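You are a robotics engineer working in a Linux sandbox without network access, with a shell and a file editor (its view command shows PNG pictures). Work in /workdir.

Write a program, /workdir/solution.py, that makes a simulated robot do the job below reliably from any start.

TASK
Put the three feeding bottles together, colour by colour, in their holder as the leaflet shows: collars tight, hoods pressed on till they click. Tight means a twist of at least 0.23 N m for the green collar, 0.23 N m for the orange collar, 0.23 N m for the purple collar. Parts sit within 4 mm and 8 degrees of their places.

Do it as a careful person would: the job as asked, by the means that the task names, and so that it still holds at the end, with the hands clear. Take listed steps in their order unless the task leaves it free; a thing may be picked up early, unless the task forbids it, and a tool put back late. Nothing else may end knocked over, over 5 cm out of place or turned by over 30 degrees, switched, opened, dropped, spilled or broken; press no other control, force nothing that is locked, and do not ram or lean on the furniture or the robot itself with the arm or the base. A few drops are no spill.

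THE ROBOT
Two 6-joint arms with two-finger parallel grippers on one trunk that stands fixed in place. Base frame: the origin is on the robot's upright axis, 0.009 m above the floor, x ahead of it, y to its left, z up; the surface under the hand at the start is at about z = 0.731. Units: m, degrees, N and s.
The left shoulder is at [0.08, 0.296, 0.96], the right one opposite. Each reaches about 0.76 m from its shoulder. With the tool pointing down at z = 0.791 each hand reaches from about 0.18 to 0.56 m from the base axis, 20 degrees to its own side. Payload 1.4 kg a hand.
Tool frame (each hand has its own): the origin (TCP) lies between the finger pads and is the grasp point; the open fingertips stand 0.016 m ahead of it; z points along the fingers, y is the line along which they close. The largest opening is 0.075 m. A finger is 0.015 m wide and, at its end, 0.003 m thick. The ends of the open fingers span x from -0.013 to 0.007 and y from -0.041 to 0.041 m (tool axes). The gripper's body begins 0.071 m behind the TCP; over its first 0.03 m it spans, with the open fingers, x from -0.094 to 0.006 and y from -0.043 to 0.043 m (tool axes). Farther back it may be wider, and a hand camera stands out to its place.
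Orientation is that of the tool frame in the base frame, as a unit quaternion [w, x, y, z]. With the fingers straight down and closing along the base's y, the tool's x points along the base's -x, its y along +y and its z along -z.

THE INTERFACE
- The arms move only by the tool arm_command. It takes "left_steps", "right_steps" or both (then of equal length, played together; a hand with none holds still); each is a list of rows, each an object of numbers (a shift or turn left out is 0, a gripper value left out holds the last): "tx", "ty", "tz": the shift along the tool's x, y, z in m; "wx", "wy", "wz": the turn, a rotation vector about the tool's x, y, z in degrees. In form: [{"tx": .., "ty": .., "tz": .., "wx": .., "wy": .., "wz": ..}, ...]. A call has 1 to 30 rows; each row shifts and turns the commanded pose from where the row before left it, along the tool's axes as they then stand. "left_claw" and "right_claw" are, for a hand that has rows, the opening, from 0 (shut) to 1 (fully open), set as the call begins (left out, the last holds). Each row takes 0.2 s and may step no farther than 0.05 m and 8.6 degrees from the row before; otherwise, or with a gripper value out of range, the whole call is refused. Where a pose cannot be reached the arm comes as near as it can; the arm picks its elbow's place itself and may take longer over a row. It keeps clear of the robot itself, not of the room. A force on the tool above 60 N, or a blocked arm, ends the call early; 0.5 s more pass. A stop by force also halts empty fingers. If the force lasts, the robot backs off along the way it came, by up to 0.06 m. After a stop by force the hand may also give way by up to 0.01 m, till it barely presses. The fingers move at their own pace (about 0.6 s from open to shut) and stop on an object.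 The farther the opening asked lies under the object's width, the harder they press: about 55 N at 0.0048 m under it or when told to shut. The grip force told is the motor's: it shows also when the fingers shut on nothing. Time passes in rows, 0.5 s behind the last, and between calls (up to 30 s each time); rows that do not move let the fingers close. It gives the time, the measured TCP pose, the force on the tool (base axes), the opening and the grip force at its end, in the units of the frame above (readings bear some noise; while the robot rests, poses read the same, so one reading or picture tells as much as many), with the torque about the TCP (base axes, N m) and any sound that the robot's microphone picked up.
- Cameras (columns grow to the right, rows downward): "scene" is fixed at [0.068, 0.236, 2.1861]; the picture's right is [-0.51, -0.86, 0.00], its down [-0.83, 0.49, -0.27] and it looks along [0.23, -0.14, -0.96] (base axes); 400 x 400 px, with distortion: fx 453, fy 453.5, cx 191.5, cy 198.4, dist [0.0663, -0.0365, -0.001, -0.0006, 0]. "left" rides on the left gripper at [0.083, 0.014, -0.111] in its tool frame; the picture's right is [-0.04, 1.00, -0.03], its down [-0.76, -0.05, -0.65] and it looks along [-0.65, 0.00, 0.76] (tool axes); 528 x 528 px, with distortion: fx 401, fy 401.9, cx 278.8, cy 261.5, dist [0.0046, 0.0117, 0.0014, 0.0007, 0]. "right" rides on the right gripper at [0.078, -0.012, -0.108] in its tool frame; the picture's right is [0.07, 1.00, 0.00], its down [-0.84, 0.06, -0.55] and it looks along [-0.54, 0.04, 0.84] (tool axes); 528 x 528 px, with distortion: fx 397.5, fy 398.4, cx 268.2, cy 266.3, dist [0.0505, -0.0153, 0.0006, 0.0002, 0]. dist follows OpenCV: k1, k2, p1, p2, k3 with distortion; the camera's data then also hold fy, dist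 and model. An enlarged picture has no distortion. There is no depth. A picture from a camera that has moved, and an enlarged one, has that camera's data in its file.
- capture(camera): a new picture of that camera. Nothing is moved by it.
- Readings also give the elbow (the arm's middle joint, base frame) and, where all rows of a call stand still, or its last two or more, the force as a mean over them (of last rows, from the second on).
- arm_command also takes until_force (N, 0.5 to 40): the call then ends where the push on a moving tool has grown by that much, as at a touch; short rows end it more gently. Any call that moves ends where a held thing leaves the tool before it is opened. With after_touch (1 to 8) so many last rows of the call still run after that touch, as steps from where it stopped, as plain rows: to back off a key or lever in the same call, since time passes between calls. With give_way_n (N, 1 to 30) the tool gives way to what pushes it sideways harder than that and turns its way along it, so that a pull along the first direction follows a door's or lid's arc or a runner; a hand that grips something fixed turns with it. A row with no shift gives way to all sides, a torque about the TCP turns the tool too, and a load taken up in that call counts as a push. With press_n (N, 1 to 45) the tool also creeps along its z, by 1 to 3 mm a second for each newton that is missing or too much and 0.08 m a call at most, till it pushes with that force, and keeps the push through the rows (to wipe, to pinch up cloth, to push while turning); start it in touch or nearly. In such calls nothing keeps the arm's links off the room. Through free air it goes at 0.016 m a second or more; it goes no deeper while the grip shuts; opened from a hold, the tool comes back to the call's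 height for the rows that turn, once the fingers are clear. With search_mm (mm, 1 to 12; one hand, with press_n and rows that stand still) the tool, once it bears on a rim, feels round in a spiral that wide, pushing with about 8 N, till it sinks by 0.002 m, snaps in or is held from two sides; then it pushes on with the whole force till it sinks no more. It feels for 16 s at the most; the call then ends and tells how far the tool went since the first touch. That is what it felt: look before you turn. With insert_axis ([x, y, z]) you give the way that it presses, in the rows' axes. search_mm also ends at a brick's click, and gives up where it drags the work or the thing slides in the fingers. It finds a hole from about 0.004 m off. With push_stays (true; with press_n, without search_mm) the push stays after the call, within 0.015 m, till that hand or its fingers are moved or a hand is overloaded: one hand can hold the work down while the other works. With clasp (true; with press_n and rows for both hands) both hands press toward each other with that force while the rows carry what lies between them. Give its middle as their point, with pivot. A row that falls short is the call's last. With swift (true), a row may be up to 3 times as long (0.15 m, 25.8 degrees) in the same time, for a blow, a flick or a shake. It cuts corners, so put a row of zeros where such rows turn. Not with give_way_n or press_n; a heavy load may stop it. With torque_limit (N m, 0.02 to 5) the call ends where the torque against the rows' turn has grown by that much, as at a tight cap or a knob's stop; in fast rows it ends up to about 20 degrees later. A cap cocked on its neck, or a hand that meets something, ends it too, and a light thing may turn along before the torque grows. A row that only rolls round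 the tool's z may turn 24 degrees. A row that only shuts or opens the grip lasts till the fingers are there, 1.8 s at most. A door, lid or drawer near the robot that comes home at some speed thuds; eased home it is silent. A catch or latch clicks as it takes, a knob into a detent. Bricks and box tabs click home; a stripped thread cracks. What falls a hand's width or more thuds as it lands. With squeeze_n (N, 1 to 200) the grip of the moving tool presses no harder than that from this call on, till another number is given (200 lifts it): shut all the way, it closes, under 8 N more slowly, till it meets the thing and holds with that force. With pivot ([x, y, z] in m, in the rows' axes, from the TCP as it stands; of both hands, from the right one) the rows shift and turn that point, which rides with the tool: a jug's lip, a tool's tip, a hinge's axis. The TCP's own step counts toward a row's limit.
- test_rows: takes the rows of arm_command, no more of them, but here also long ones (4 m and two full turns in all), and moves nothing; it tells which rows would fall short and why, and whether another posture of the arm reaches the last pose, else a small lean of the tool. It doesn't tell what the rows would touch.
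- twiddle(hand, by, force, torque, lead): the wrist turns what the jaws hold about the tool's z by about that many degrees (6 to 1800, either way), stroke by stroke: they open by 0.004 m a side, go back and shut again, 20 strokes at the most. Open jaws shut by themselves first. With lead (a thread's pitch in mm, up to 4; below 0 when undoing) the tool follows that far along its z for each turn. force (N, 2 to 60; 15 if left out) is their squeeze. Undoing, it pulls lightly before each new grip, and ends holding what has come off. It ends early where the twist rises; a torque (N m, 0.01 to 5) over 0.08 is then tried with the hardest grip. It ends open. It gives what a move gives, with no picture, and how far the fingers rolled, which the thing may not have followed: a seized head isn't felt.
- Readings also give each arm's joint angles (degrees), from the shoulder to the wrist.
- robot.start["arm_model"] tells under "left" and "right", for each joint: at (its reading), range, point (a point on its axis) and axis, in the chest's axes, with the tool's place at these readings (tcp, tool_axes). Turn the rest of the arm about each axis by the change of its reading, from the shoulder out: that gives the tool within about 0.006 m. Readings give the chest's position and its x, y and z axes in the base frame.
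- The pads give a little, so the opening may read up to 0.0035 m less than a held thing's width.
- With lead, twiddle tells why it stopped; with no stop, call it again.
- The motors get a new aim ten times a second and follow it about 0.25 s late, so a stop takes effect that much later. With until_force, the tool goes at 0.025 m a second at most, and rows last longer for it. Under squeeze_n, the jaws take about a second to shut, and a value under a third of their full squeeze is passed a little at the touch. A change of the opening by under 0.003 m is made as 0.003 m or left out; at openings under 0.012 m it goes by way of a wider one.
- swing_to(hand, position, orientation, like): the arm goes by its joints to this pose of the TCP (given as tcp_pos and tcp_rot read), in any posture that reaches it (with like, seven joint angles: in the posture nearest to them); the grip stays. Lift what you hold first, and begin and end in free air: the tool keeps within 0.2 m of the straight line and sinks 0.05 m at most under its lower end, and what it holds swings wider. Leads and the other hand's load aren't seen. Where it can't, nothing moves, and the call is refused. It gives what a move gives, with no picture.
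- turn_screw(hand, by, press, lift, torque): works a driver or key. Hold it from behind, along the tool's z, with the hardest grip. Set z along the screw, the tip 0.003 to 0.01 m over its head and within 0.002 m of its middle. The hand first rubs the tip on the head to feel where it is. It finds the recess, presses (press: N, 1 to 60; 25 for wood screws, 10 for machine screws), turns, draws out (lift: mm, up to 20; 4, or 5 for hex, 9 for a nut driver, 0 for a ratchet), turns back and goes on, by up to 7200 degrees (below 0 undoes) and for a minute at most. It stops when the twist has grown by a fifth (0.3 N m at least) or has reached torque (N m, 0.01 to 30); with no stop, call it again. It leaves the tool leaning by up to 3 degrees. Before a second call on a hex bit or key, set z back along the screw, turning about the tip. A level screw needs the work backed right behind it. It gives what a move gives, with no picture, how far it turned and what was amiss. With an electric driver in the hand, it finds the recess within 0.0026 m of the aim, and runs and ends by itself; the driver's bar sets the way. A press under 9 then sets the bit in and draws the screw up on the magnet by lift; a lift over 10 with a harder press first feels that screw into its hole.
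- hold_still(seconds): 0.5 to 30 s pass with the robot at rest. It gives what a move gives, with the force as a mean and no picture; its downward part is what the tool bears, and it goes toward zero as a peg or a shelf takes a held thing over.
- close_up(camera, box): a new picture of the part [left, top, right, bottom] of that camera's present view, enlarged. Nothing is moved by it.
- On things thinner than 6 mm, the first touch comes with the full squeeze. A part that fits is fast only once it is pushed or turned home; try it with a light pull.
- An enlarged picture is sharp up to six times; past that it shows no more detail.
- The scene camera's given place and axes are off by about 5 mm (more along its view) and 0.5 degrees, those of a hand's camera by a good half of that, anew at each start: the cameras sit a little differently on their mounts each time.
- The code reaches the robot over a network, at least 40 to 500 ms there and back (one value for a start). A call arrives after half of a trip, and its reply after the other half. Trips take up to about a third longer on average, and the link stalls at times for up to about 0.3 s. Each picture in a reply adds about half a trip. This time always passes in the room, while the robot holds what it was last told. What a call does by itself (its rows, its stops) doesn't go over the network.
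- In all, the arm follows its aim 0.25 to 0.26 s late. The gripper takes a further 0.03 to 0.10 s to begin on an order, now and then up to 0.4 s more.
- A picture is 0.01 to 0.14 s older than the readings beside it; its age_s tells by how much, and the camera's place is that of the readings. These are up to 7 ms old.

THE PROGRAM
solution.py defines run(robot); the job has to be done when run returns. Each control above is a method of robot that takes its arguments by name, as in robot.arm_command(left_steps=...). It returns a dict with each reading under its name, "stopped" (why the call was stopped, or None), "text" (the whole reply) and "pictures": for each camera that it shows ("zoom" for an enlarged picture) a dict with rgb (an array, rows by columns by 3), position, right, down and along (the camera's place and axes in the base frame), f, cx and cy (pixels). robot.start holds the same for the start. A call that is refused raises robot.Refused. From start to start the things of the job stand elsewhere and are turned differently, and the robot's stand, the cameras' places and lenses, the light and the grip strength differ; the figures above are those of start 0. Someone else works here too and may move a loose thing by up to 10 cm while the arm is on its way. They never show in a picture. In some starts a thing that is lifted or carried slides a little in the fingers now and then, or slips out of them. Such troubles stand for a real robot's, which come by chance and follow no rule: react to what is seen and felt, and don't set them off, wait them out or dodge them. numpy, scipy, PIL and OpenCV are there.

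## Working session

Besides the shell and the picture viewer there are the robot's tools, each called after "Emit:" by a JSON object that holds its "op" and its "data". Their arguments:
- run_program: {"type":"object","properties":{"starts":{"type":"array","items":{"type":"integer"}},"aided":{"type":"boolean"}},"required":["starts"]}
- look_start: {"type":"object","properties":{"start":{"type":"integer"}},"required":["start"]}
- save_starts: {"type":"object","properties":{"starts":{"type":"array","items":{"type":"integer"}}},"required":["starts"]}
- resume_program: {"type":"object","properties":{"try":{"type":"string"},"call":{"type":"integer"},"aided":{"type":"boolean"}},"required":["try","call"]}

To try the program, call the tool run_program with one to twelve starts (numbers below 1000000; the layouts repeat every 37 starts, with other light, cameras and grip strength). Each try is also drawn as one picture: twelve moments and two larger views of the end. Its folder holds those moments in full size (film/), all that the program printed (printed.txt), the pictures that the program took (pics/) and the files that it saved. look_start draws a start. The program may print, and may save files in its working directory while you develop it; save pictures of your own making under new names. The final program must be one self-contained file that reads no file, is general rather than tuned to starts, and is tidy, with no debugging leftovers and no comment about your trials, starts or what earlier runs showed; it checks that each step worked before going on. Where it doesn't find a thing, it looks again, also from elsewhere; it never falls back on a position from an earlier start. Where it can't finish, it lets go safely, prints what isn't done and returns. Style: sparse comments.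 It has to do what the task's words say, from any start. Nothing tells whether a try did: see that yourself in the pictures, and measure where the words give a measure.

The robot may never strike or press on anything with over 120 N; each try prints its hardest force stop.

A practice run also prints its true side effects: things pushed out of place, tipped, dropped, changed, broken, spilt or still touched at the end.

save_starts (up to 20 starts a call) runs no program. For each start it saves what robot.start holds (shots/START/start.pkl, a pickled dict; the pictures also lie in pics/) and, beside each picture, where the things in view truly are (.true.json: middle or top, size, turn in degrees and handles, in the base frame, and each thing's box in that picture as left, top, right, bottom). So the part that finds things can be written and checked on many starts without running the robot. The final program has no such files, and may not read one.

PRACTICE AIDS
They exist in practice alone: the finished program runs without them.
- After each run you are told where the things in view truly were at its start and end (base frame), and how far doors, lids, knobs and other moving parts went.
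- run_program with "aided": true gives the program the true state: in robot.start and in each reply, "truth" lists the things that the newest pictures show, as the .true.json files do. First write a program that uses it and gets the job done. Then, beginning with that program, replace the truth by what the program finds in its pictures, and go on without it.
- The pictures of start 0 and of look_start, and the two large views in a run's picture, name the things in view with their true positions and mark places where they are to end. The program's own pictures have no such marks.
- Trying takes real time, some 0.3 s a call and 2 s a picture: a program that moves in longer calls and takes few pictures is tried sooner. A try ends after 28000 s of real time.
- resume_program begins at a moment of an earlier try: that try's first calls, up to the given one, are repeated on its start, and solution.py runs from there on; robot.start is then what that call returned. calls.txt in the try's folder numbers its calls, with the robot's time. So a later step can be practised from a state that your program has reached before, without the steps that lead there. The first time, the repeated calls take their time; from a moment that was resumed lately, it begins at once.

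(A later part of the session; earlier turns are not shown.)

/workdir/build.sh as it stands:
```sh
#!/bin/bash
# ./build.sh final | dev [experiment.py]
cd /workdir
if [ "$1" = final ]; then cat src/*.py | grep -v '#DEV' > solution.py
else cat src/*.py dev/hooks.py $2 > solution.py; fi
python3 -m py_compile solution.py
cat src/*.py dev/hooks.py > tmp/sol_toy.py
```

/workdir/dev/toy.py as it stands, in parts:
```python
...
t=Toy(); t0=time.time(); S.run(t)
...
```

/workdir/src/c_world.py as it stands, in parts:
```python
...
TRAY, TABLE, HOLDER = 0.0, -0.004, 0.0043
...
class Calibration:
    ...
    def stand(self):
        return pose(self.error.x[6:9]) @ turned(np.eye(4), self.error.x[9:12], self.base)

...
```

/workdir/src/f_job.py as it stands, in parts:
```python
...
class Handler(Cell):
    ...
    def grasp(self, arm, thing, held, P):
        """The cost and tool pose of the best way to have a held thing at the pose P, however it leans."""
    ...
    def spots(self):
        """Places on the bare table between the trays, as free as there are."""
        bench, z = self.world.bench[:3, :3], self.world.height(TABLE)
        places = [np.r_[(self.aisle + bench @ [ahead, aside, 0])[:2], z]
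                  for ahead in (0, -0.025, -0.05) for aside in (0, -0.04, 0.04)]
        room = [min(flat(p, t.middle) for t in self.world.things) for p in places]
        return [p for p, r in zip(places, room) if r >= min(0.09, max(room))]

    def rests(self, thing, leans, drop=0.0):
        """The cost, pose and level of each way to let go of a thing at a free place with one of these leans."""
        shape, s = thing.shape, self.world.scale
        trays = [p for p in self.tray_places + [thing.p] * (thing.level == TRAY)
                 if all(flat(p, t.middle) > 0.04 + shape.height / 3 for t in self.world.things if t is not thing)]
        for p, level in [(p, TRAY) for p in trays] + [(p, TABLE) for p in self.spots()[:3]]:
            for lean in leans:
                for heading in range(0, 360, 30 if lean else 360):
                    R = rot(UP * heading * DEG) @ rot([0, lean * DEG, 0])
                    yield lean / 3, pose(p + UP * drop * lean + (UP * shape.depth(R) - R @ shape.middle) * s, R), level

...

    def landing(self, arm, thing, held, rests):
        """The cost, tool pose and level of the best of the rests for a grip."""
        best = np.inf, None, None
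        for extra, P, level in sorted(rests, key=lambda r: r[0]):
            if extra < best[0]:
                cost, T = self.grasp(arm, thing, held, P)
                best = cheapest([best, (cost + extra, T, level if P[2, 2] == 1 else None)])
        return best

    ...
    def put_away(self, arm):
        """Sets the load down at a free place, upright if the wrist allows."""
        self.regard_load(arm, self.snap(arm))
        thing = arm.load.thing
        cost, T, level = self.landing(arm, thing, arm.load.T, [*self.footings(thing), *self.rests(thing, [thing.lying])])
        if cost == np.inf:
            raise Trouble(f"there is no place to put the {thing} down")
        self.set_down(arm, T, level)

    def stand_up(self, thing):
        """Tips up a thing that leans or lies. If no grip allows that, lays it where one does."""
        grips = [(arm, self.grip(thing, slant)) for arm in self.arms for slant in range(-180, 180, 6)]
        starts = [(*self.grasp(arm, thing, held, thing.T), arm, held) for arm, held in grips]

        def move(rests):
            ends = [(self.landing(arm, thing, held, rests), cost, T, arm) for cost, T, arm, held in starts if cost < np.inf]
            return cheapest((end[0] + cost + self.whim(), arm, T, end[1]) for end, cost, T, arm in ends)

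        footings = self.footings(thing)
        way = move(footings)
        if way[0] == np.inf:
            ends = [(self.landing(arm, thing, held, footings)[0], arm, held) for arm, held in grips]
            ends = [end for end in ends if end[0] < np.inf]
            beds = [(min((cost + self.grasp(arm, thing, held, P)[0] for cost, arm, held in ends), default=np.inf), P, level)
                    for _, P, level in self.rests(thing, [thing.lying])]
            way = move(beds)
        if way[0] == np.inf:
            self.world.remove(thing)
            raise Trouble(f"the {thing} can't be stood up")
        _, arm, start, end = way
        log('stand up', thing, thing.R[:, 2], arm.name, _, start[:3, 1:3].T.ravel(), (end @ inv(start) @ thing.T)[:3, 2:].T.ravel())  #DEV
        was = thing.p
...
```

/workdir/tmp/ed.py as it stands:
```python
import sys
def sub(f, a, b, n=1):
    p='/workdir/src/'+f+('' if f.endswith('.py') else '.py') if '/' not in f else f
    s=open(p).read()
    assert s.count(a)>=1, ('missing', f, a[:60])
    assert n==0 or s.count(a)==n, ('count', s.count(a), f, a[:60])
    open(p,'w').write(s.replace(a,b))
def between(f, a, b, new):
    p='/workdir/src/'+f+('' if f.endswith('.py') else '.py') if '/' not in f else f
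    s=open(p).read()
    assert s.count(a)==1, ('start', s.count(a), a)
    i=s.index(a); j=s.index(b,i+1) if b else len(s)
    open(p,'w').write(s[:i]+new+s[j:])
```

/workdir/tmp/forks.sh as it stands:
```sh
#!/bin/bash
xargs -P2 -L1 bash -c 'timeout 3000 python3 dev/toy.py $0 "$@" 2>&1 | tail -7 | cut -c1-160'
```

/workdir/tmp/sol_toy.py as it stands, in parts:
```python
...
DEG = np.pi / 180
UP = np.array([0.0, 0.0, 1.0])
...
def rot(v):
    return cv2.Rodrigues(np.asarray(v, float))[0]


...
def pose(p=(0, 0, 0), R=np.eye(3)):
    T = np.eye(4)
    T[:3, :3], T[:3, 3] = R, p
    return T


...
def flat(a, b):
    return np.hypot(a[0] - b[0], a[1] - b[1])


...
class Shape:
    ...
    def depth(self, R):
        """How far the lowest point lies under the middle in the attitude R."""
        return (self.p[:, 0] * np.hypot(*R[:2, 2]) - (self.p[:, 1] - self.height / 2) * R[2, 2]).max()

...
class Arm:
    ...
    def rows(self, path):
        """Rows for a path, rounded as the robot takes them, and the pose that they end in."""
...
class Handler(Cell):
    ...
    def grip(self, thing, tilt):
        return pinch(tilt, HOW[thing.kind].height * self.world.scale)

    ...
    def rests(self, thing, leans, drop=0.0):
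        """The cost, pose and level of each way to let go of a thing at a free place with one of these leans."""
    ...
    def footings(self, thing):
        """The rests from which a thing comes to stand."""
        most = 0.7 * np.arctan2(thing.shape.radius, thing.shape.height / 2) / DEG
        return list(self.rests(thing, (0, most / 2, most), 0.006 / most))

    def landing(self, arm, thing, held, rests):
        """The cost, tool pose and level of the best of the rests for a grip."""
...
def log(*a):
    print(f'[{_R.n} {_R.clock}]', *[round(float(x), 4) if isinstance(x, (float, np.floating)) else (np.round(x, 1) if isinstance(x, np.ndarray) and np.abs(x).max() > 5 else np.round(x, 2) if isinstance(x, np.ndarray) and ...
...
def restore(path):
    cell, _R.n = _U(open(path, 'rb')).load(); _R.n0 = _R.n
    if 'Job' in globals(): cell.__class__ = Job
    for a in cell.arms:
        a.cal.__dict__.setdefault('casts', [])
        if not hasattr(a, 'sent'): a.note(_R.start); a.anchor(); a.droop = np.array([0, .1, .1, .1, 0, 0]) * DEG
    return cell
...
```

```bash
cd /workdir; ls runs/044_start23/*.pkl | tr '\n' ' '; cat > dev/off.py <<'E'
import sys,os,types,numpy as np,glob,pickle,time
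os.chdir('/workdir/tmp')
S=types.ModuleType('solution'); sys.modules['solution']=S
exec(compile(open('/workdir/tmp/sol_toy.py').read(),'sol_toy.py','exec'),S.__dict__)
class R: n=0;clock=0;n0=0;truth=None
S._R=R()
def load(run,tag):
    job=S.restore(sorted(glob.glob(f'/workdir/runs/{run}/ck_*_{tag}.pkl'))[0])
    if not hasattr(job,'tray_places'):
        j0=S.restore(glob.glob(f'/workdir/runs/{run}/ck_*_survey.pkl')[0]); rows={k:np.mean([t.p for t in j0.parts[k]],0) for k in S.KINDS}
        job.tray_places=[(rows["bottle"] + rows["nipple"]) / 2, (rows["collar"] + rows["hood"]) / 2, *rows.values()]
    return job
E
cat > tmp/an_up.py <<'E'
import sys; sys.path.insert(0,'/workdir/dev')
from off import *
for kind,tag in (('nipple','s1'),('collar','s2'),('hood','s5'),('bottle','survey')):
    job=load('044_start23',tag); t=job.parts[kind][0]; t0=time.time()
    F=job.footings(t); B=list(job.rests(t,[t.lying])); I=list(job.rests(t,[180]))[::12]
    for arm in job.arms[:1]:
        for name,rs in (('foot',F),('bed',B),('inv',I)):
            print(kind,arm.name,name,len(rs),' '.join(f'{s}:{c-min(r[0] for r in rs):.0f}' for s in range(-180,180,6) for c in [job.landing(arm,t,job.grip(t,s),rs)[0]] if c<np.inf), f'{time.time()-t0:.0f}s')
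E
python3 tmp/an_up.py
```

```text
runs/044_start23/calls.pkl runs/044_start23/ck_178_s1.pkl runs/044_start23/ck_256_s2.pkl runs/044_start23/ck_331_s4.pkl runs/044_start23/ck_63_survey.pkl runs/044_start23/ck_641_s5.pkl runs/044_start23/ck_72_trouble.pkl runs/044_start23/ck_743_s7.pkl runs/044_start23/kept.pkl nipple left foot 150 -72:31 -66:10 -60:10 -54:10 -48:5 -42:5 -36:5 -30:0 -24:0 -18:0 -12:0 -6:0 0:0 6:0 12:0 18:0 24:0 30:0 36:0 42:0 48:5 54:5 60:5 66:10 72:10 78:11 16s
nipple left bed 72 -144:11 -138:0 -132:0 -126:0 -120:0 -114:0 -108:0 -102:0 -96:0 -90:0 -84:0 -78:0 -72:0 84:4 90:0 96:0 102:0 108:0 114:0 120:0 126:0 132:0 138:0 144:0 150:0 156:5 23s
nipple left inv 6 -180:0 -174:0 -168:0 -162:0 -156:0 -150:0 -144:0 -138:0 -132:13 144:12 150:0 156:0 162:0 168:0 174:0 25s
collar left foot 175 -90:36 -84:16 -78:16 -72:16 -66:16 -60:16 -54:8 -48:8 -42:8 -36:8 -30:8 -24:0 -18:0 -12:0 -6:0 0:0 6:0 12:0 18:0 24:0 30:0 36:0 42:4 48:8 54:8 60:8 66:8 72:16 78:16 84:16 90:16 96:17 15s
collar left bed 84 -126:6 -120:0 -114:0 -108:0 -102:0 -96:0 -90:0 -84:0 -78:0 -72:0 -66:0 -60:0 -54:0 -48:0 -42:7 54:6 60:0 66:0 72:0 78:0 84:0 90:0 96:0 102:0 108:0 114:0 120:0 126:0 132:0 138:7 23s
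collar left inv 7 -180:0 -174:0 -168:0 -162:0 -156:0 -150:1 -144:1 -138:5 150:13 156:0 162:0 168:0 174:0 26s
hood left foot 200 -78:21 -72:11 -66:11 -60:11 -54:6 -48:5 -42:5 -36:5 -30:0 -24:0 -18:0 -12:0 -6:0 0:0 6:0 12:0 18:0 24:0 30:0 36:0 42:0 48:5 54:5 60:5 66:6 72:11 78:11 84:11 13s
hood left bed 96 -126:7 -120:0 -114:0 -108:0 -102:0 -96:0 -90:0 -84:0 -78:0 -72:0 -66:0 -60:0 -54:0 -48:0 -42:8 54:7 60:0 66:0 72:0 78:0 84:0 90:0 96:0 102:0 108:0 114:0 120:0 126:0 132:0 138:8 20s
hood left inv 8 -180:0 -174:0 -168:0 -162:0 -156:0 -150:0 -144:0 -138:0 -132:16 144:14 150:0 156:0 162:0 168:0 174:0 22s
bottle left foot 100 -96:13 -90:6 -84:6 -78:3 -72:3 -66:0 -60:0 -54:0 -48:0 -42:0 -36:0 -30:0 -24:0 -18:0 -12:0 -6:0 0:0 6:0 12:0 18:0 24:0 30:0 36:0 42:0 48:0 54:0 60:0 66:0 72:1 78:3 84:5 90:6 96:13 3s
bottle left bed 48 -126:5 -120:0 -114:0 -108:0 -102:0 -96:0 -90:0 -84:0 -78:0 -72:0 -66:0 -60:0 -54:0 -48:0 -42:6 54:11 60:4 66:0 72:0 78:0 84:0 90:0 96:0 102:0 108:0 114:0 120:0 126:0 132:0 138:6 9s
bottle left inv 4 -180:2 -174:2 -168:3 -162:3 -156:3 -150:3 -144:3 -138:11 150:21 156:3 162:3 168:3 174:2 10s
```

```bash
cd /workdir/tmp; cat > e10.py <<'E'
from ed import *
between('f_job', '''    def rests(self''', '''    def landing(self''', '''    def rests(self, thing, ways):
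        """The cost, pose and level for letting go of a thing at each free place; a way is a cost, a lean and a gap."""
        shape, s, found = thing.shape, self.world.scale, []
        trays = [p for p in self.tray_places + [thing.p] * (thing.level == TRAY)
                 if all(flat(p, t.middle) > 0.04 + shape.height / 3 for t in self.world.things if t is not thing)]
        for p, level in [(p, TRAY) for p in trays] + [(p, TABLE) for p in self.spots()[:3]]:
            for cost, lean, gap in ways:
                for heading in range(0, 360, 30 if lean else 360):
                    R = rot(UP * heading * DEG) @ rot([0, lean * DEG, 0])
                    found.append((cost, pose(p + UP * gap + (UP * shape.depth(R) - R @ shape.middle) * s, R), level))
        return found

    def footings(self, thing):
        """The rests from which a thing comes to stand."""
        most = 0.8 * np.arctan2(thing.shape.radius, thing.shape.height / 2) / DEG
        return self.rests(thing, [(0, 0, 0), (5, most / 2, 0.002), (14, most, 0.01)])

    def beds(self, thing):
        """The rests in which a thing lies; on a tray it can't roll far."""
        return [(cost + 6 * (level == TABLE), P, level)
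                for cost, P, level in self.rests(thing, [(30, thing.lying, 0), (45, thing.lying, 0.018)])]

''')
sub('f_job', "[*self.footings(thing), *self.rests(thing, [thing.lying])]", "self.footings(thing) + self.beds(thing)")
between('f_job', '''            beds = [(min(''', '''        if way[0] == np.inf:
            self.world.remove''', '''            way = move([(extra + min((cost + self.grasp(arm, thing, held, P)[0] for cost, arm, held in ends),
                                     default=np.inf), P, level) for extra, P, level in self.beds(thing)])
''')
sub('f_job', "for slant in range(-180, 180, 6)]", "for slant in range(-180, 180, 5)]")
E
python3 e10.py; cd ..; ./build.sh dev; export FORK=0,1,2,3; (printf '%s\n' "23 slip:nipple:lie" "20 slip:hood:lie" "19 slip:bottle:lie" "9 slip:collar:inv" "0 slip:nipple:lie" "12 slip:hood:inv" "31 slip:nipple:lie" "7 slip:closed:lie" | tmp/forks.sh > tmp/fork_out.txt 2>&1 &); sleep 420; cat tmp/fork_out.txt; grep -E "stand up|TROUBLE|TOY rest|Error" runs/toy23/log_nipple_[01].txt | sed 's/np.float64//g; s/  */ /g' | cut -c22-200
```

```text
20 hood 0 OK 130 hits 0 ['the green hood slipped out of the right hand; look']
20 hood 1 OK 135 hits 0 ['the green hood slipped out of the right hand; look']
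20 hood 2 OK 174 hits 0 ['the green hood slipped out of the right hand; look']
20 hood 3 OK 129 hits 0 ['the green hood slipped out of the right hand; look']
23 nipple 0 OK 260 hits 0 ['the nipple slipped out of the left hand; looking a']
23 nipple 1 OK 263 hits 0 ['the nipple slipped out of the left hand; looking a']
23 nipple 2 OK 206 hits 0 ['the nipple slipped out of the left hand; looking a']
23 nipple 3 OK 202 hits 0 ['the nipple slipped out of the left hand; looking a']
_0.txt:[151 242.6] TOY rest nipple 95.0 113 168.3572 [0.493 0.031 0.768] [ 0.875 0.286 -0.391]
_0.txt:[153 245.2] TROUBLE the nipple slipped out of the left hand
_0.txt:[231 364.2] stand up nipple [ 0.875 0.282 -0.394] left 55.3016 [-0.34 0.93 -0.09 0.3 0.01 -0.95] [-0.46 -0.8 -0.39 0.37 0.23 0.77]
_0.txt:[251 404.1] TOY rest nipple 112.8546 113 -0.0006 [0.365 0.237 0.772] [-0.457 -0.799 -0.391]
_0.txt:[261 419.8] stand up nipple [-0.462 -0.797 -0.389] left 18.4233 [-0.86 0.5 -0. 0.34 0.59 -0.73] [0.28 0.48 0.83 0.43 0.2 0.77]
_0.txt:[280 456.5] TOY rest nipple 33.4851 0 9.6414 [0.432 0.212 0.752] [-0. -0. 1.]
_1.txt:[151 242.6] TOY rest nipple 95.0 113 -8.6647 [ 0.322 -0.057 0.768] [ 0.854 -0.343 -0.391]
_1.txt:[153 245.2] TROUBLE the nipple slipped out of the left hand
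_1.txt:[231 366.4] stand up nipple [ 0.86 -0.357 -0.365] right 56.8727 [ 0.34 0.93 -0.12 0.55 -0.3 -0.78] [ 0. 0.92 -0.39 0.36 0.2 0.77]
_1.txt:[249 401.6] TOY rest nipple 114.212 113 0.6755 [0.356 0.202 0.772] [-0.013 0.92 -0.391]
_1.txt:[262 423.5] stand up nipple [-0.006 0.921 -0.389] left 18.1024 [ 1. 0.01 0.01 0.01 -0.68 -0.73] [0.28 0.48 0.83 0.43 0.2 0.77]
_1.txt:[280 459.5] TOY rest nipple 33.4584 0 9.6559 [0.432 0.212 0.752] [-0. 0. 1.]
```

Emit:
{"op": "run_program", "data": {"starts": [1,28,34,2,4,6,8,11,13,14,16,21], "aided": true}}

```text
start 1: the program ran to its end; ended at 1736 s after 780 calls; force stops 0; side effects: none; picture: runs/046_start1/film.png
truly, at the start (base frame, m): bottle holder middle [0.496, -0.2, 0.751], turned -110.0 degrees; green feeding bottle middle [0.664, 0.116, 0.792], turned -25.0 degrees; silicone nipple middle [0.482, 0.204, 0.761], turned 160.0 degrees; orange feeding bottle middle [0.554, 0.096, 0.792], turned 177.0 degrees; silicone nipple middle [0.477, 0.123, 0.761], turned -1.0 degrees; purple feeding bottle middle [0.623, 0.001, 0.792], turned 152.0 degrees; silicone nipple middle [0.428, 0.043, 0.761], turned -41.0 degrees; green collar middle [0.392, -0.362, 0.749], turned 75.0 degrees; green hood middle [0.44, -0.519, 0.763], turned 115.0 degrees; orange collar middle [0.291, -0.479, 0.749], turned 178.0 degrees; orange hood middle [0.4, -0.575, 0.763], turned -7.0 degrees; purple collar middle [0.335, -0.426, 0.749], turned 124.0 degrees; purple hood middle [0.48, -0.447, 0.763], turned -175.0 degrees; collar tray middle [0.391, -0.479, 0.741], turned -124.0 degrees; bottle tray middle [0.547, 0.098, 0.741], turned -105.0 degrees
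truly, at the end (base frame, m): bottle holder middle [0.497, -0.2, 0.751], turned -111.0 degrees; green feeding bottle middle [0.527, -0.122, 0.797], turned -16.0 degrees; orange feeding bottle middle [0.497, -0.2, 0.797], turned 129.0 degrees; silicone nipple middle [0.468, -0.278, 0.868], turned -53.0 degrees; purple feeding bottle middle [0.469, -0.278, 0.797], turned 125.0 degrees; silicone nipple middle [0.497, -0.199, 0.868], turned -92.0 degrees; green collar middle [0.527, -0.122, 0.848], turned -118.0 degrees; green hood middle [0.527, -0.122, 0.877], turned 117.0 degrees; orange collar middle [0.497, -0.2, 0.848], turned -13.0 degrees; orange hood middle [0.497, -0.2, 0.877], turned 65.0 degrees; purple collar middle [0.469, -0.278, 0.848], turned -150.0 degrees; purple hood middle [0.469, -0.278, 0.877], turned -172.0 degrees; collar tray middle [0.392, -0.478, 0.741], turned -125.0 degrees
green: done
orange: done
purple: done

start 28: the program ran to its end; ended at 2024 s after 883 calls; force stops 0; side effects: none; picture: runs/046_start28/film.png
truly, at the start (base frame, m): bottle holder middle [0.392, 0.164, 0.753], turned -71.0 degrees; green feeding bottle middle [0.37, 0.541, 0.792], turned -10.0 degrees; silicone nipple middle [0.195, 0.498, 0.763], turned 53.0 degrees; orange feeding bottle middle [0.393, 0.392, 0.792], turned 24.0 degrees; silicone nipple middle [0.211, 0.413, 0.763], turned -65.0 degrees; purple feeding bottle middle [0.334, 0.437, 0.792], turned 25.0 degrees; green collar middle [0.375, -0.145, 0.752], turned 160.0 degrees; green hood middle [0.464, -0.119, 0.765], turned 166.0 degrees; orange collar middle [0.351, -0.06, 0.752], turned 49.0 degrees; orange hood middle [0.433, -0.036, 0.765], turned -170.0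 degrees; purple collar middle [0.392, -0.245, 0.752], turned 57.0 degrees; purple hood middle [0.513, -0.208, 0.765], turned -89.0 degrees; collar tray middle [0.427, -0.146, 0.744], turned -73.0 degrees; bottle tray middle [0.299, 0.457, 0.744], turned -76.0 degrees; bottle set leaflet middle [0.674, 0.246, 0.871], turned -78.0 degrees
truly, at the end (base frame, m): bottle holder middle [0.392, 0.164, 0.753], turned -71.0 degrees; green feeding bottle middle [0.368, 0.237, 0.796], turned -74.0 degrees; orange feeding bottle middle [0.392, 0.164, 0.796], turned -60.0 degrees; purple feeding bottle middle [0.418, 0.091, 0.796], turned -102.0 degrees; green hood middle [0.368, 0.237, 0.87], turned -177.0 degrees; orange collar middle [0.392, 0.164, 0.843], turned 139.0 degrees; orange hood middle [0.392, 0.164, 0.87], turned -149.0 degrees; purple collar middle [0.418, 0.091, 0.843], turned 164.0 degrees; purple hood middle [0.418, 0.091, 0.87], turned -54.0 degrees; bottle tray middle [0.299, 0.457, 0.744], turned -76.0 degrees; collar tray middle [0.427, -0.145, 0.744], turned -73.0 degrees
the green hood doesn't go down into its place; looking again
the green hood doesn't go down into its place; looking again
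the purple hood isn't where it was; looking again
green: done
orange: done
purple: done

start 34: the program ran to its end; ended at 2038 s after 767 calls; force stops 0; side effects: none; picture: runs/046_start34/film.png
truly, at the start (base frame, m): bottle holder middle [0.487, 0.044, 0.758], turned -76.0 degrees; green feeding bottle middle [0.575, 0.25, 0.797], turned 3.0 degrees; silicone nipple middle [0.392, 0.43, 0.768], turned -92.0 degrees; orange feeding bottle middle [0.588, 0.39, 0.797], turned 12.0 degrees; silicone nipple middle [0.398, 0.328, 0.768], turned -91.0 degrees; purple feeding bottle middle [0.479, 0.337, 0.797], turned -20.0 degrees; silicone nipple middle [0.378, 0.267, 0.768], turned 29.0 degrees; green collar middle [0.325, -0.266, 0.758], turned 114.0 degrees; green hood middle [0.461, -0.275, 0.77], turned -47.0 degrees; orange collar middle [0.337, -0.34, 0.758], turned -173.0 degrees; orange hood middle [0.47, -0.35, 0.77], turned -13.0 degrees; purple collar middle [0.332, -0.185, 0.758], turned 87.0 degrees; purple hood middle [0.487, -0.185, 0.77], turned -48.0 degrees; bottle tray middle [0.468, 0.33, 0.75], turned -97.0 degrees; collar tray middle [0.407, -0.268, 0.75], turned -96.0 degrees
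truly, at the end (base frame, m): bottle holder middle [0.487, 0.045, 0.758], turned -76.0 degrees; green feeding bottle middle [0.468, 0.12, 0.801], turned -81.0 degrees; orange feeding bottle middle [0.487, 0.045, 0.801], turned -104.0 degrees; purple feeding bottle middle [0.506, -0.03, 0.801], turned -101.0 degrees; green collar middle [0.468, 0.12, 0.848], turned -110.0 degrees; green hood middle [0.468, 0.12, 0.875], turned 7.0 degrees; orange collar middle [0.487, 0.045, 0.848], turned -101.0 degrees; orange hood middle [0.487, 0.045, 0.875], turned 50.0 degrees; purple collar middle [0.506, -0.03, 0.848], turned -145.0 degrees; purple hood middle [0.506, -0.03, 0.875], turned -32.0 degrees; collar tray middle [0.408, -0.268, 0.75], turned -96.0 degrees; bottle tray middle [0.468, 0.33, 0.75], turned -97.0 degrees
green: done
orange: done
purple: done

start 2: the program ran to its end; ended at 2336 s after 911 calls; force stops 0; side effects: none; picture: runs/046_start2/film.png
truly, at the start (base frame, m): bottle holder middle [0.544, 0.084, 0.753], turned -97.0 degrees; green feeding bottle middle [0.628, 0.469, 0.795], turned 12.0 degrees; silicone nipple middle [0.437, 0.462, 0.764], turned -91.0 degrees; orange feeding bottle middle [0.552, 0.382, 0.795], turned 28.0 degrees; silicone nipple middle [0.443, 0.361, 0.764], turned 113.0 degrees; purple feeding bottle middle [0.604, 0.289, 0.795], turned 70.0 degrees; silicone nipple middle [0.428, 0.272, 0.764], turned -45.0 degrees; green collar middle [0.445, -0.131, 0.752], turned 147.0 degrees; green hood middle [0.543, -0.303, 0.766], turned 95.0 degrees; orange collar middle [0.413, -0.286, 0.752], turned -144.0 degrees; orange hood middle [0.556, -0.234, 0.766], turned 79.0 degrees; purple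 collar middle [0.43, -0.207, 0.752], turned -123.0 degrees; purple hood middle [0.531, -0.165, 0.766], turned -122.0 degrees; collar tray middle [0.483, -0.228, 0.744], turned -97.0 degrees; bottle tray middle [0.531, 0.375, 0.744], turned -92.0 degrees
truly, at the end (base frame, m): bottle holder middle [0.543, 0.085, 0.753], turned -97.0 degrees; green feeding bottle middle [0.553, 0.168, 0.8], turned -35.0 degrees; orange feeding bottle middle [0.543, 0.085, 0.8], turned -56.0 degrees; purple feeding bottle middle [0.532, 0.001, 0.8], turned 1.0 degrees; green collar middle [0.553, 0.168, 0.851], turned -58.0 degrees; green hood middle [0.553, 0.168, 0.88], turned -145.0 degrees; orange collar middle [0.543, 0.085, 0.851], turned 35.0 degrees; orange hood middle [0.543, 0.085, 0.88], turned 70.0 degrees; purple collar middle [0.532, 0.001, 0.851], turned -2.0 degrees; purple hood middle [0.532, 0.001, 0.88], turned -106.0 degrees; bottle tray middle [0.531, 0.375, 0.744], turned -92.0 degrees; collar tray middle [0.483, -0.228, 0.744], turned -97.0 degrees
the nipple isn't where it was; looking again
green: done
orange: done
purple: done

start 4: the program ran to its end; ended at 2594 s after 958 calls; force stops 0; side effects: none; picture: runs/046_start4/film.png
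truly, at the start (base frame, m): bottle holder middle [0.49, 0.083, 0.749], turned -85.0 degrees; green feeding bottle middle [0.445, 0.389, 0.789], turned 101.0 degrees; silicone nipple middle [0.33, 0.426, 0.759], turned -158.0 degrees; orange feeding bottle middle [0.494, 0.465, 0.789], turned -122.0 degrees; silicone nipple middle [0.328, 0.334, 0.759], turned 6.0 degrees; purple feeding bottle middle [0.512, 0.3, 0.789], turned 148.0 degrees; silicone nipple middle [0.318, 0.267, 0.759], turned 54.0 degrees; green collar middle [0.395, -0.226, 0.748], turned -170.0 degrees; green hood middle [0.538, -0.254, 0.761], turned -178.0 degrees; orange collar middle [0.434, -0.308, 0.748], turned -20.0 degrees; orange hood middle [0.548, -0.191, 0.761], turned -59.0 degrees; purple collar middle [0.369, -0.143, 0.748], turned -163.0 degrees; purple hood middle [0.526, -0.128, 0.761], turned 62.0 degrees; bottle tray middle [0.406, 0.373, 0.74], turned -83.0 degrees; collar tray middle [0.474, -0.208, 0.74], turned -77.0 degrees
truly, at the end (base frame, m): bottle holder middle [0.49, 0.083, 0.749], turned -85.0 degrees; green feeding bottle middle [0.483, 0.162, 0.793], turned -38.0 degrees; orange feeding bottle middle [0.49, 0.082, 0.793], turned 91.0 degrees; purple feeding bottle middle [0.497, 0.004, 0.793], turned -15.0 degrees; green collar middle [0.483, 0.162, 0.842], turned -5.0 degrees; green hood middle [0.483, 0.162, 0.869], turned 153.0 degrees; orange collar middle [0.49, 0.082, 0.842], turned 166.0 degrees; orange hood middle [0.49, 0.082, 0.869], turned -90.0 degrees; purple collar middle [0.497, 0.004, 0.842], turned -47.0 degrees; purple hood middle [0.497, 0.004, 0.869], turned 73.0 degrees; bottle tray middle [0.406, 0.373, 0.74], turned -83.0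 degrees; collar tray middle [0.472, -0.206, 0.74], turned -78.0 degrees
the green hood doesn't seem to sit right; looking again
the green hood isn't where it was; looking again
green: done
orange: done
purple: done

start 6: the program ran to its end; ended at 1955 s after 810 calls; force stops 0; side effects: none; picture: runs/046_start6/film.png
truly, at the start (base frame, m): bottle holder middle [0.549, -0.091, 0.754], turned -100.0 degrees; green feeding bottle middle [0.551, 0.213, 0.795], turned 88.0 degrees; silicone nipple middle [0.427, 0.302, 0.764], turned -28.0 degrees; orange feeding bottle middle [0.618, 0.311, 0.795], turned 172.0 degrees; silicone nipple middle [0.426, 0.2, 0.764], turned 128.0 degrees; purple feeding bottle middle [0.595, 0.154, 0.795], turned 103.0 degrees; silicone nipple middle [0.428, 0.148, 0.764], turned 46.0 degrees; green collar middle [0.435, -0.271, 0.753], turned -118.0 degrees; green hood middle [0.511, -0.304, 0.767], turned 13.0 degrees; orange collar middle [0.413, -0.338, 0.753], turned 19.0 degrees; orange hood middle [0.532, -0.387, 0.767], turned -159.0 degrees; purple collar middle [0.394, -0.428, 0.753], turned 155.0 degrees; purple hood middle [0.483, -0.459, 0.767], turned 100.0 degrees; collar tray middle [0.46, -0.378, 0.745], turned -100.0 degrees; bottle tray middle [0.519, 0.222, 0.745], turned -90.0 degrees
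truly, at the end (base frame, m): bottle holder middle [0.547, -0.09, 0.754], turned -100.0 degrees; green feeding bottle middle [0.562, -0.011, 0.799], turned -82.0 degrees; orange feeding bottle middle [0.547, -0.091, 0.799], turned -4.0 degrees; purple feeding bottle middle [0.534, -0.17, 0.799], turned -31.0 degrees; silicone nipple middle [0.533, -0.17, 0.868], turned -115.0 degrees; green collar middle [0.562, -0.011, 0.849], turned -9.0 degrees; green hood middle [0.562, -0.011, 0.877], turned 45.0 degrees; orange collar middle [0.547, -0.091, 0.849], turned 158.0 degrees; orange hood middle [0.547, -0.091, 0.877], turned -124.0 degrees; purple collar middle [0.534, -0.17, 0.849], turned -46.0 degrees; purple hood middle [0.534, -0.17, 0.877], turned 128.0 degrees; collar tray middle [0.461, -0.378, 0.745], turned -100.0 degrees; bottle tray middle [0.519, 0.222, 0.745], turned -90.0 degrees
green: done
orange: done
purple: done

start 8: the program ran to its end; ended at 1831 s after 833 calls; force stops 0; side effects: none; picture: runs/046_start8/film.png
truly, at the start (base frame, m): bottle holder middle [0.486, 0.075, 0.754], turned -88.0 degrees; green feeding bottle middle [0.489, 0.303, 0.794], turned 89.0 degrees; silicone nipple middle [0.298, 0.431, 0.764], turned -88.0 degrees; orange feeding bottle middle [0.439, 0.372, 0.794], turned 104.0 degrees; silicone nipple middle [0.31, 0.359, 0.764], turned -57.0 degrees; silicone nipple middle [0.318, 0.277, 0.764], turned 108.0 degrees; green collar middle [0.433, -0.197, 0.754], turned -29.0 degrees; green hood middle [0.547, -0.225, 0.766], turned 1.0 degrees; orange collar middle [0.43, -0.325, 0.754], turned -1.0 degrees; orange hood middle [0.551, -0.123, 0.766], turned -168.0 degrees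; purple collar middle [0.395, -0.144, 0.754], turned -115.0 degrees; purple hood middle [0.544, -0.288, 0.766], turned 152.0 degrees; collar tray middle [0.491, -0.218, 0.746], turned -82.0 degrees; bottle tray middle [0.396, 0.381, 0.746], turned -84.0 degrees
truly, at the end (base frame, m): bottle holder middle [0.487, 0.076, 0.754], turned -88.0 degrees; green feeding bottle middle [0.485, 0.154, 0.797], turned 45.0 degrees; orange feeding bottle middle [0.487, 0.075, 0.797], turned 54.0 degrees; purple feeding bottle middle [0.489, -0.002, 0.797], turned -81.0 degrees; green collar middle [0.485, 0.154, 0.845], turned 76.0 degrees; green hood middle [0.485, 0.154, 0.872], turned 109.0 degrees; orange collar middle [0.487, 0.075, 0.845], turned 150.0 degrees; orange hood middle [0.487, 0.075, 0.872], turned -137.0 degrees; purple collar middle [0.489, -0.002, 0.845], turned 11.0 degrees; purple hood middle [0.489, -0.002, 0.872], turned 179.0 degrees; bottle tray middle [0.396, 0.381, 0.746], turned -84.0 degrees; collar tray middle [0.491, -0.218, 0.746], turned -82.0 degrees
the purple hood isn't where it was; looking again
green: done
orange: done
purple: done

start 11: the program ran to its end; ended at 1794 s after 817 calls; force stops 0; side effects: none; picture: runs/046_start11/film.png
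truly, at the start (base frame, m): bottle holder middle [0.454, 0.209, 0.75], turned -77.0 degrees; green feeding bottle middle [0.38, 0.481, 0.788], turned -10.0 degrees; silicone nipple middle [0.275, 0.539, 0.76], turned -97.0 degrees; orange feeding bottle middle [0.444, 0.576, 0.788], turned 38.0 degrees; silicone nipple middle [0.26, 0.486, 0.76], turned 24.0 degrees; purple feeding bottle middle [0.456, 0.425, 0.788], turned -129.0 degrees; silicone nipple middle [0.286, 0.416, 0.76], turned 38.0 degrees; green collar middle [0.43, -0.211, 0.749], turned 169.0 degrees; green hood middle [0.517, -0.003, 0.762], turned 154.0 degrees; orange collar middle [0.397, -0.026, 0.749], turned 71.0 degrees; orange hood middle [0.543, -0.177, 0.762], turned -31.0 degrees; purple collar middle [0.414, -0.142, 0.749], turned -77.0 degrees; purple hood middle [0.53, -0.079, 0.762], turned -68.0 degrees; collar tray middle [0.478, -0.108, 0.742], turned -77.0 degrees; bottle tray middle [0.349, 0.497, 0.742], turned -78.0 degrees
truly, at the end (base frame, m): bottle holder middle [0.454, 0.208, 0.75], turned -77.0 degrees; green feeding bottle middle [0.436, 0.283, 0.792], turned -146.0 degrees; orange feeding bottle middle [0.454, 0.208, 0.792], turned -120.0 degrees; purple feeding bottle middle [0.471, 0.133, 0.792], turned 96.0 degrees; green collar middle [0.436, 0.283, 0.839], turned -19.0 degrees; green hood middle [0.436, 0.283, 0.865], turned -165.0 degrees; orange collar middle [0.454, 0.208, 0.839], turned 142.0 degrees; orange hood middle [0.454, 0.208, 0.865], turned 21.0 degrees; purple collar middle [0.471, 0.133, 0.839], turned 70.0 degrees; purple hood middle [0.471, 0.133, 0.865], turned -62.0 degrees; bottle tray middle [0.349, 0.497, 0.742], turned -78.0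 degrees
the orange collar isn't where it was; looking again
green: done
orange: done
purple: done

start 13: the program ran to its end; ended at 2016 s after 911 calls; force stops 0; side effects: none; picture: runs/046_start13/film.png
truly, at the start (base frame, m): bottle holder middle [0.431, 0.141, 0.765], turned -86.0 degrees; green feeding bottle middle [0.383, 0.43, 0.806], turned 18.0 degrees; silicone nipple middle [0.273, 0.487, 0.775], turned 64.0 degrees; orange feeding bottle middle [0.472, 0.364, 0.806], turned -115.0 degrees; silicone nipple middle [0.287, 0.384, 0.775], turned 65.0 degrees; purple feeding bottle middle [0.453, 0.497, 0.806], turned -12.0 degrees; silicone nipple middle [0.301, 0.332, 0.775], turned 64.0 degrees; green collar middle [0.388, -0.247, 0.764], turned -114.0 degrees; green hood middle [0.432, -0.074, 0.777], turned 22.0 degrees; orange collar middle [0.322, -0.094, 0.764], turned 153.0 degrees; orange hood middle [0.477, -0.129, 0.777], turned -36.0 degrees; purple collar middle [0.351, -0.165, 0.764], turned 59.0 degrees; purple hood middle [0.484, -0.216, 0.777], turned -167.0 degrees; collar tray middle [0.412, -0.168, 0.756], turned -72.0 degrees; bottle tray middle [0.367, 0.425, 0.756], turned -86.0 degrees; bottle set leaflet middle [0.694, 0.151, 0.882], turned -85.0 degrees
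truly, at the end (base frame, m): bottle holder middle [0.432, 0.141, 0.765], turned -86.0 degrees; green feeding bottle middle [0.426, 0.222, 0.81], turned -140.0 degrees; orange feeding bottle middle [0.431, 0.141, 0.81], turned -160.0 degrees; purple feeding bottle middle [0.437, 0.06, 0.81], turned 134.0 degrees; green collar middle [0.426, 0.222, 0.86], turned 95.0 degrees; green hood middle [0.426, 0.222, 0.887], turned 55.0 degrees; orange collar middle [0.431, 0.141, 0.86], turned -75.0 degrees; orange hood middle [0.431, 0.141, 0.887], turned -44.0 degrees; purple collar middle [0.437, 0.06, 0.86], turned 162.0 degrees; purple hood middle [0.437, 0.06, 0.887], turned -135.0 degrees; bottle tray middle [0.367, 0.425, 0.756], turned -86.0 degrees; collar tray middle [0.412, -0.168, 0.756], turned -72.0 degrees
the orange bottle slipped out of the left hand; looking again
the orange bottle slipped out of the left hand; looking again
no free way for the left arm; looking again
green: done
orange: done
purple: done

start 14: the program ran to its end; ended at 1931 s after 849 calls; force stops 0; side effects: none; picture: runs/046_start14/film.png
truly, at the start (base frame, m): bottle holder middle [0.443, 0.114, 0.755], turned -72.0 degrees; green feeding bottle middle [0.43, 0.488, 0.797], turned -176.0 degrees; silicone nipple middle [0.287, 0.48, 0.766], turned -123.0 degrees; orange feeding bottle middle [0.45, 0.379, 0.797], turned -55.0 degrees; silicone nipple middle [0.298, 0.394, 0.766], turned -26.0 degrees; purple feeding bottle middle [0.393, 0.427, 0.797], turned -178.0 degrees; silicone nipple middle [0.283, 0.34, 0.766], turned 71.0 degrees; green collar middle [0.423, -0.109, 0.754], turned 161.0 degrees; green hood middle [0.553, -0.142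, 0.768], turned 2.0 degrees; orange collar middle [0.418, -0.195, 0.754], turned 33.0 degrees; orange hood middle [0.563, -0.224, 0.768], turned 42.0 degrees; purple collar middle [0.439, -0.278, 0.754], turned 88.0 degrees; purple hood middle [0.51, -0.064, 0.768], turned 53.0 degrees; bottle tray middle [0.348, 0.426, 0.746], turned -83.0 degrees; collar tray middle [0.48, -0.178, 0.746], turned -78.0 degrees; bottle set leaflet middle [0.684, 0.181, 0.872], turned -79.0 degrees
truly, at the end (base frame, m): bottle holder middle [0.443, 0.115, 0.755], turned -72.0 degrees; green feeding bottle middle [0.418, 0.193, 0.801], turned 117.0 degrees; orange feeding bottle middle [0.444, 0.115, 0.801], turned -109.0 degrees; purple feeding bottle middle [0.468, 0.036, 0.801], turned 76.0 degrees; green hood middle [0.418, 0.193, 0.88], turned 27.0 degrees; orange collar middle [0.444, 0.115, 0.851], turned 166.0 degrees; orange hood middle [0.444, 0.115, 0.88], turned 91.0 degrees; purple collar middle [0.468, 0.036, 0.851], turned -153.0 degrees; purple hood middle [0.468, 0.036, 0.88], turned 65.0 degrees; bottle tray middle [0.348, 0.426, 0.746], turned -83.0 degrees; collar tray middle [0.481, -0.177, 0.746], turned -78.0 degrees
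the purple collar isn't where it was; looking again
the green hood isn't where it was; looking again
green: done
orange: done
purple: done

start 16: the program ran to its end; ended at 2098 s after 961 calls; force stops 0; side effects: none; picture: runs/046_start16/film.png
truly, at the start (base frame, m): bottle holder middle [0.529, 0.096, 0.745], turned -95.0 degrees; green feeding bottle middle [0.566, 0.298, 0.784], turned 158.0 degrees; silicone nipple middle [0.388, 0.419, 0.755], turned 106.0 degrees; orange feeding bottle middle [0.568, 0.42, 0.784], turned -158.0 degrees; silicone nipple middle [0.397, 0.35, 0.755], turned 2.0 degrees; purple feeding bottle middle [0.486, 0.375, 0.784], turned -83.0 degrees; silicone nipple middle [0.37, 0.298, 0.755], turned -168.0 degrees; green collar middle [0.394, -0.146, 0.744], turned -66.0 degrees; green hood middle [0.549, -0.136, 0.757], turned 14.0 degrees; orange collar middle [0.42, -0.326, 0.744], turned 55.0 degrees; orange hood middle [0.517, -0.229, 0.757], turned 48.0 degrees; purple collar middle [0.413, -0.255, 0.744], turned 123.0 degrees; purple hood middle [0.541, -0.313, 0.757], turned 108.0 degrees; collar tray middle [0.483, -0.242, 0.737], turned -87.0 degrees; bottle tray middle [0.472, 0.37, 0.737], turned -88.0 degrees
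truly, at the end (base frame, m): bottle holder middle [0.529, 0.095, 0.745], turned -95.0 degrees; green feeding bottle middle [0.536, 0.173, 0.788], turned 163.0 degrees; orange feeding bottle middle [0.529, 0.096, 0.788], turned -166.0 degrees; purple feeding bottle middle [0.521, 0.017, 0.788], turned -126.0 degrees; green hood middle [0.536, 0.173, 0.863], turned 46.0 degrees; orange collar middle [0.529, 0.096, 0.836], turned 164.0 degrees; orange hood middle [0.529, 0.096, 0.863], turned 89.0 degrees; purple collar middle [0.521, 0.017, 0.836], turned -152.0 degrees; purple hood middle [0.521, 0.017, 0.863], turned 145.0 degrees; bottle tray middle [0.472, 0.37, 0.737], turned -89.0 degrees; collar tray middle [0.487, -0.242, 0.737], turned -86.0 degrees
the green hood isn't where it was; looking again
the green hood isn't where it was; looking again
green: done
orange: done
purple: done

start 21: the program ran to its end; ended at 1902 s after 744 calls; force stops 0; side effects: none; picture: runs/046_start21/film.png
truly, at the start (base frame, m): bottle holder middle [0.479, -0.123, 0.752], turned -103.0 degrees; green feeding bottle middle [0.608, 0.055, 0.789], turned 11.0 degrees; silicone nipple middle [0.444, 0.27, 0.762], turned -139.0 degrees; orange feeding bottle middle [0.521, 0.157, 0.789], turned -157.0 degrees; silicone nipple middle [0.422, 0.2, 0.762], turned 104.0 degrees; purple feeding bottle middle [0.636, 0.228, 0.789], turned -168.0 degrees; silicone nipple middle [0.413, 0.115, 0.762], turned -81.0 degrees; green collar middle [0.3, -0.477, 0.752], turned 165.0 degrees; green hood middle [0.457, -0.32, 0.763], turned -176.0 degrees; orange collar middle [0.337, -0.373, 0.752], turned -129.0 degrees; orange hood middle [0.436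, -0.39, 0.763], turned 82.0 degrees; purple collar middle [0.36, -0.306, 0.752], turned -135.0 degrees; purple hood middle [0.451, -0.472, 0.763], turned 70.0 degrees; collar tray middle [0.387, -0.401, 0.745], turned -105.0 degrees; bottle tray middle [0.513, 0.172, 0.745], turned -103.0 degrees
truly, at the end (base frame, m): bottle holder middle [0.478, -0.122, 0.752], turned -104.0 degrees; green feeding bottle middle [0.496, -0.052, 0.792], turned -72.0 degrees; silicone nipple middle [0.479, -0.122, 0.854], turned 114.0 degrees; orange feeding bottle middle [0.479, -0.122, 0.792], turned 113.0 degrees; purple feeding bottle middle [0.461, -0.192, 0.792], turned 18.0 degrees; silicone nipple middle [0.461, -0.192, 0.854], turned 116.0 degrees; green collar middle [0.496, -0.052, 0.836], turned -15.0 degrees; green hood middle [0.496, -0.052, 0.861], turned -173.0 degrees; orange collar middle [0.479, -0.122, 0.836], turned 64.0 degrees; orange hood middle [0.479, -0.122, 0.861], turned 138.0 degrees; purple collar middle [0.461, -0.192, 0.836], turned -32.0 degrees; purple hood middle [0.461, -0.192, 0.861], turned 138.0 degrees; collar tray middle [0.387, -0.401, 0.745], turned -105.0 degrees
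green: done
orange: done
purple: done
```

```bash
cd /workdir; cat > dev/chk.py <<'E'
import pickle,sys,numpy as np,re
for run in sys.argv[1:]:
    st,n0,calls=pickle.load(open(f'{run}/calls.pkl','rb')); t={}; snaps=0
    for n,k,r in calls:
        if isinstance(r,dict):
            for x in r.get('truth') or []: t[x['name']]=x
            snaps+='snap' in r['text']
    s=t['bottle holder']['size'][0]/.232; out=[]
    for c in('green','orange','purple'):
        b=t[c+' feeding bottle']['foot_top_z'][0]
        out.append('%+.1f/%+.1f'%((t[c+' collar']['foot_top_z'][0]-b-.088*s)*1000,(t[c+' hood']['foot_top_z'][0]-b-.1024*s)*1000))
    L=open(f'{run}/log.txt').read().split('\n'); w=[l.split()[4:6] for l,m in zip(L,L[1:]) if ' wring ' in l and ' wring ' not in m]
    print(run[5:],*out,'snaps',snaps,'twist',*['/'.join(x[:4] for x in v) for v in w])
E
python3 dev/chk.py runs/046_*; cat tmp/fork_out.txt | grep -v " OK "; grep -c " OK " tmp/fork_out.txt
```

```text
046_start1 -1.1/-1.5 -1.1/-1.5 -1.1/-1.5 snaps 3 twist 0.55/0.43 0.75/0.61 0.07/0.01 0.53/0.41
046_start11 -0.5/-0.6 -0.5/-0.6 -0.5/-0.6 snaps 3 twist 0.48/0.46 0.45/0.36 0.56/0.44
046_start13 -0.4/-0.4 -0.4/-0.4 -0.4/-0.4 snaps 3 twist 0.55/0.45 0.60/0.44 0.59/0.47
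046_start14 +0.1/-0.1 +0.1/-0.1 +0.1/-0.1 snaps 3 twist 0.51/0.42 0.59/0.49 0.56/0.47
046_start16 -0.0/-0.4 -0.0/-0.4 -0.0/-0.4 snaps 3 twist 0.05/0.03 0.43/0.37 0.51/0.37 0.55/0.43
046_start2 -0.8/-0.3 -0.8/-0.3 -0.8/-0.3 snaps 3 twist 0.54/0.45 0.59/0.51 0.48/0.39
046_start21 -0.2/-0.5 -0.2/-0.5 -0.2/-0.5 snaps 3 twist 0.41/0.38 0.58/0.44 0.49/0.38
046_start28 -0.2/-0.5 -0.2/-0.5 -0.2/-0.5 snaps 3 twist 0.45/0.39 0.55/0.42 0.51/0.40
046_start34 +0.1/-0.1 +0.1/-0.1 +0.1/-0.1 snaps 3 twist 0.43/0.36 0.51/0.39 0.54/0.44
046_start4 -0.5/-0.2 -0.5/-0.2 -0.5/-0.2 snaps 3 twist 0.52/0.39 0.60/0.49 0.49/0.41
046_start6 -0.4/-0.4 -0.4/-0.4 -0.4/-0.4 snaps 3 twist 0.51/0.39 0.60/0.51 0.51/0.44
046_start8 -0.0/-0.4 -0.0/-0.4 -0.0/-0.4 snaps 3 twist 0.52/0.44 0.52/0.38 0.43/0.37
19 bottle 0 FAILED 143 hits 0 ['the green bottle slipped out of the left hand; loo', "the green bottle can't be stood up; looking again"]
15
```

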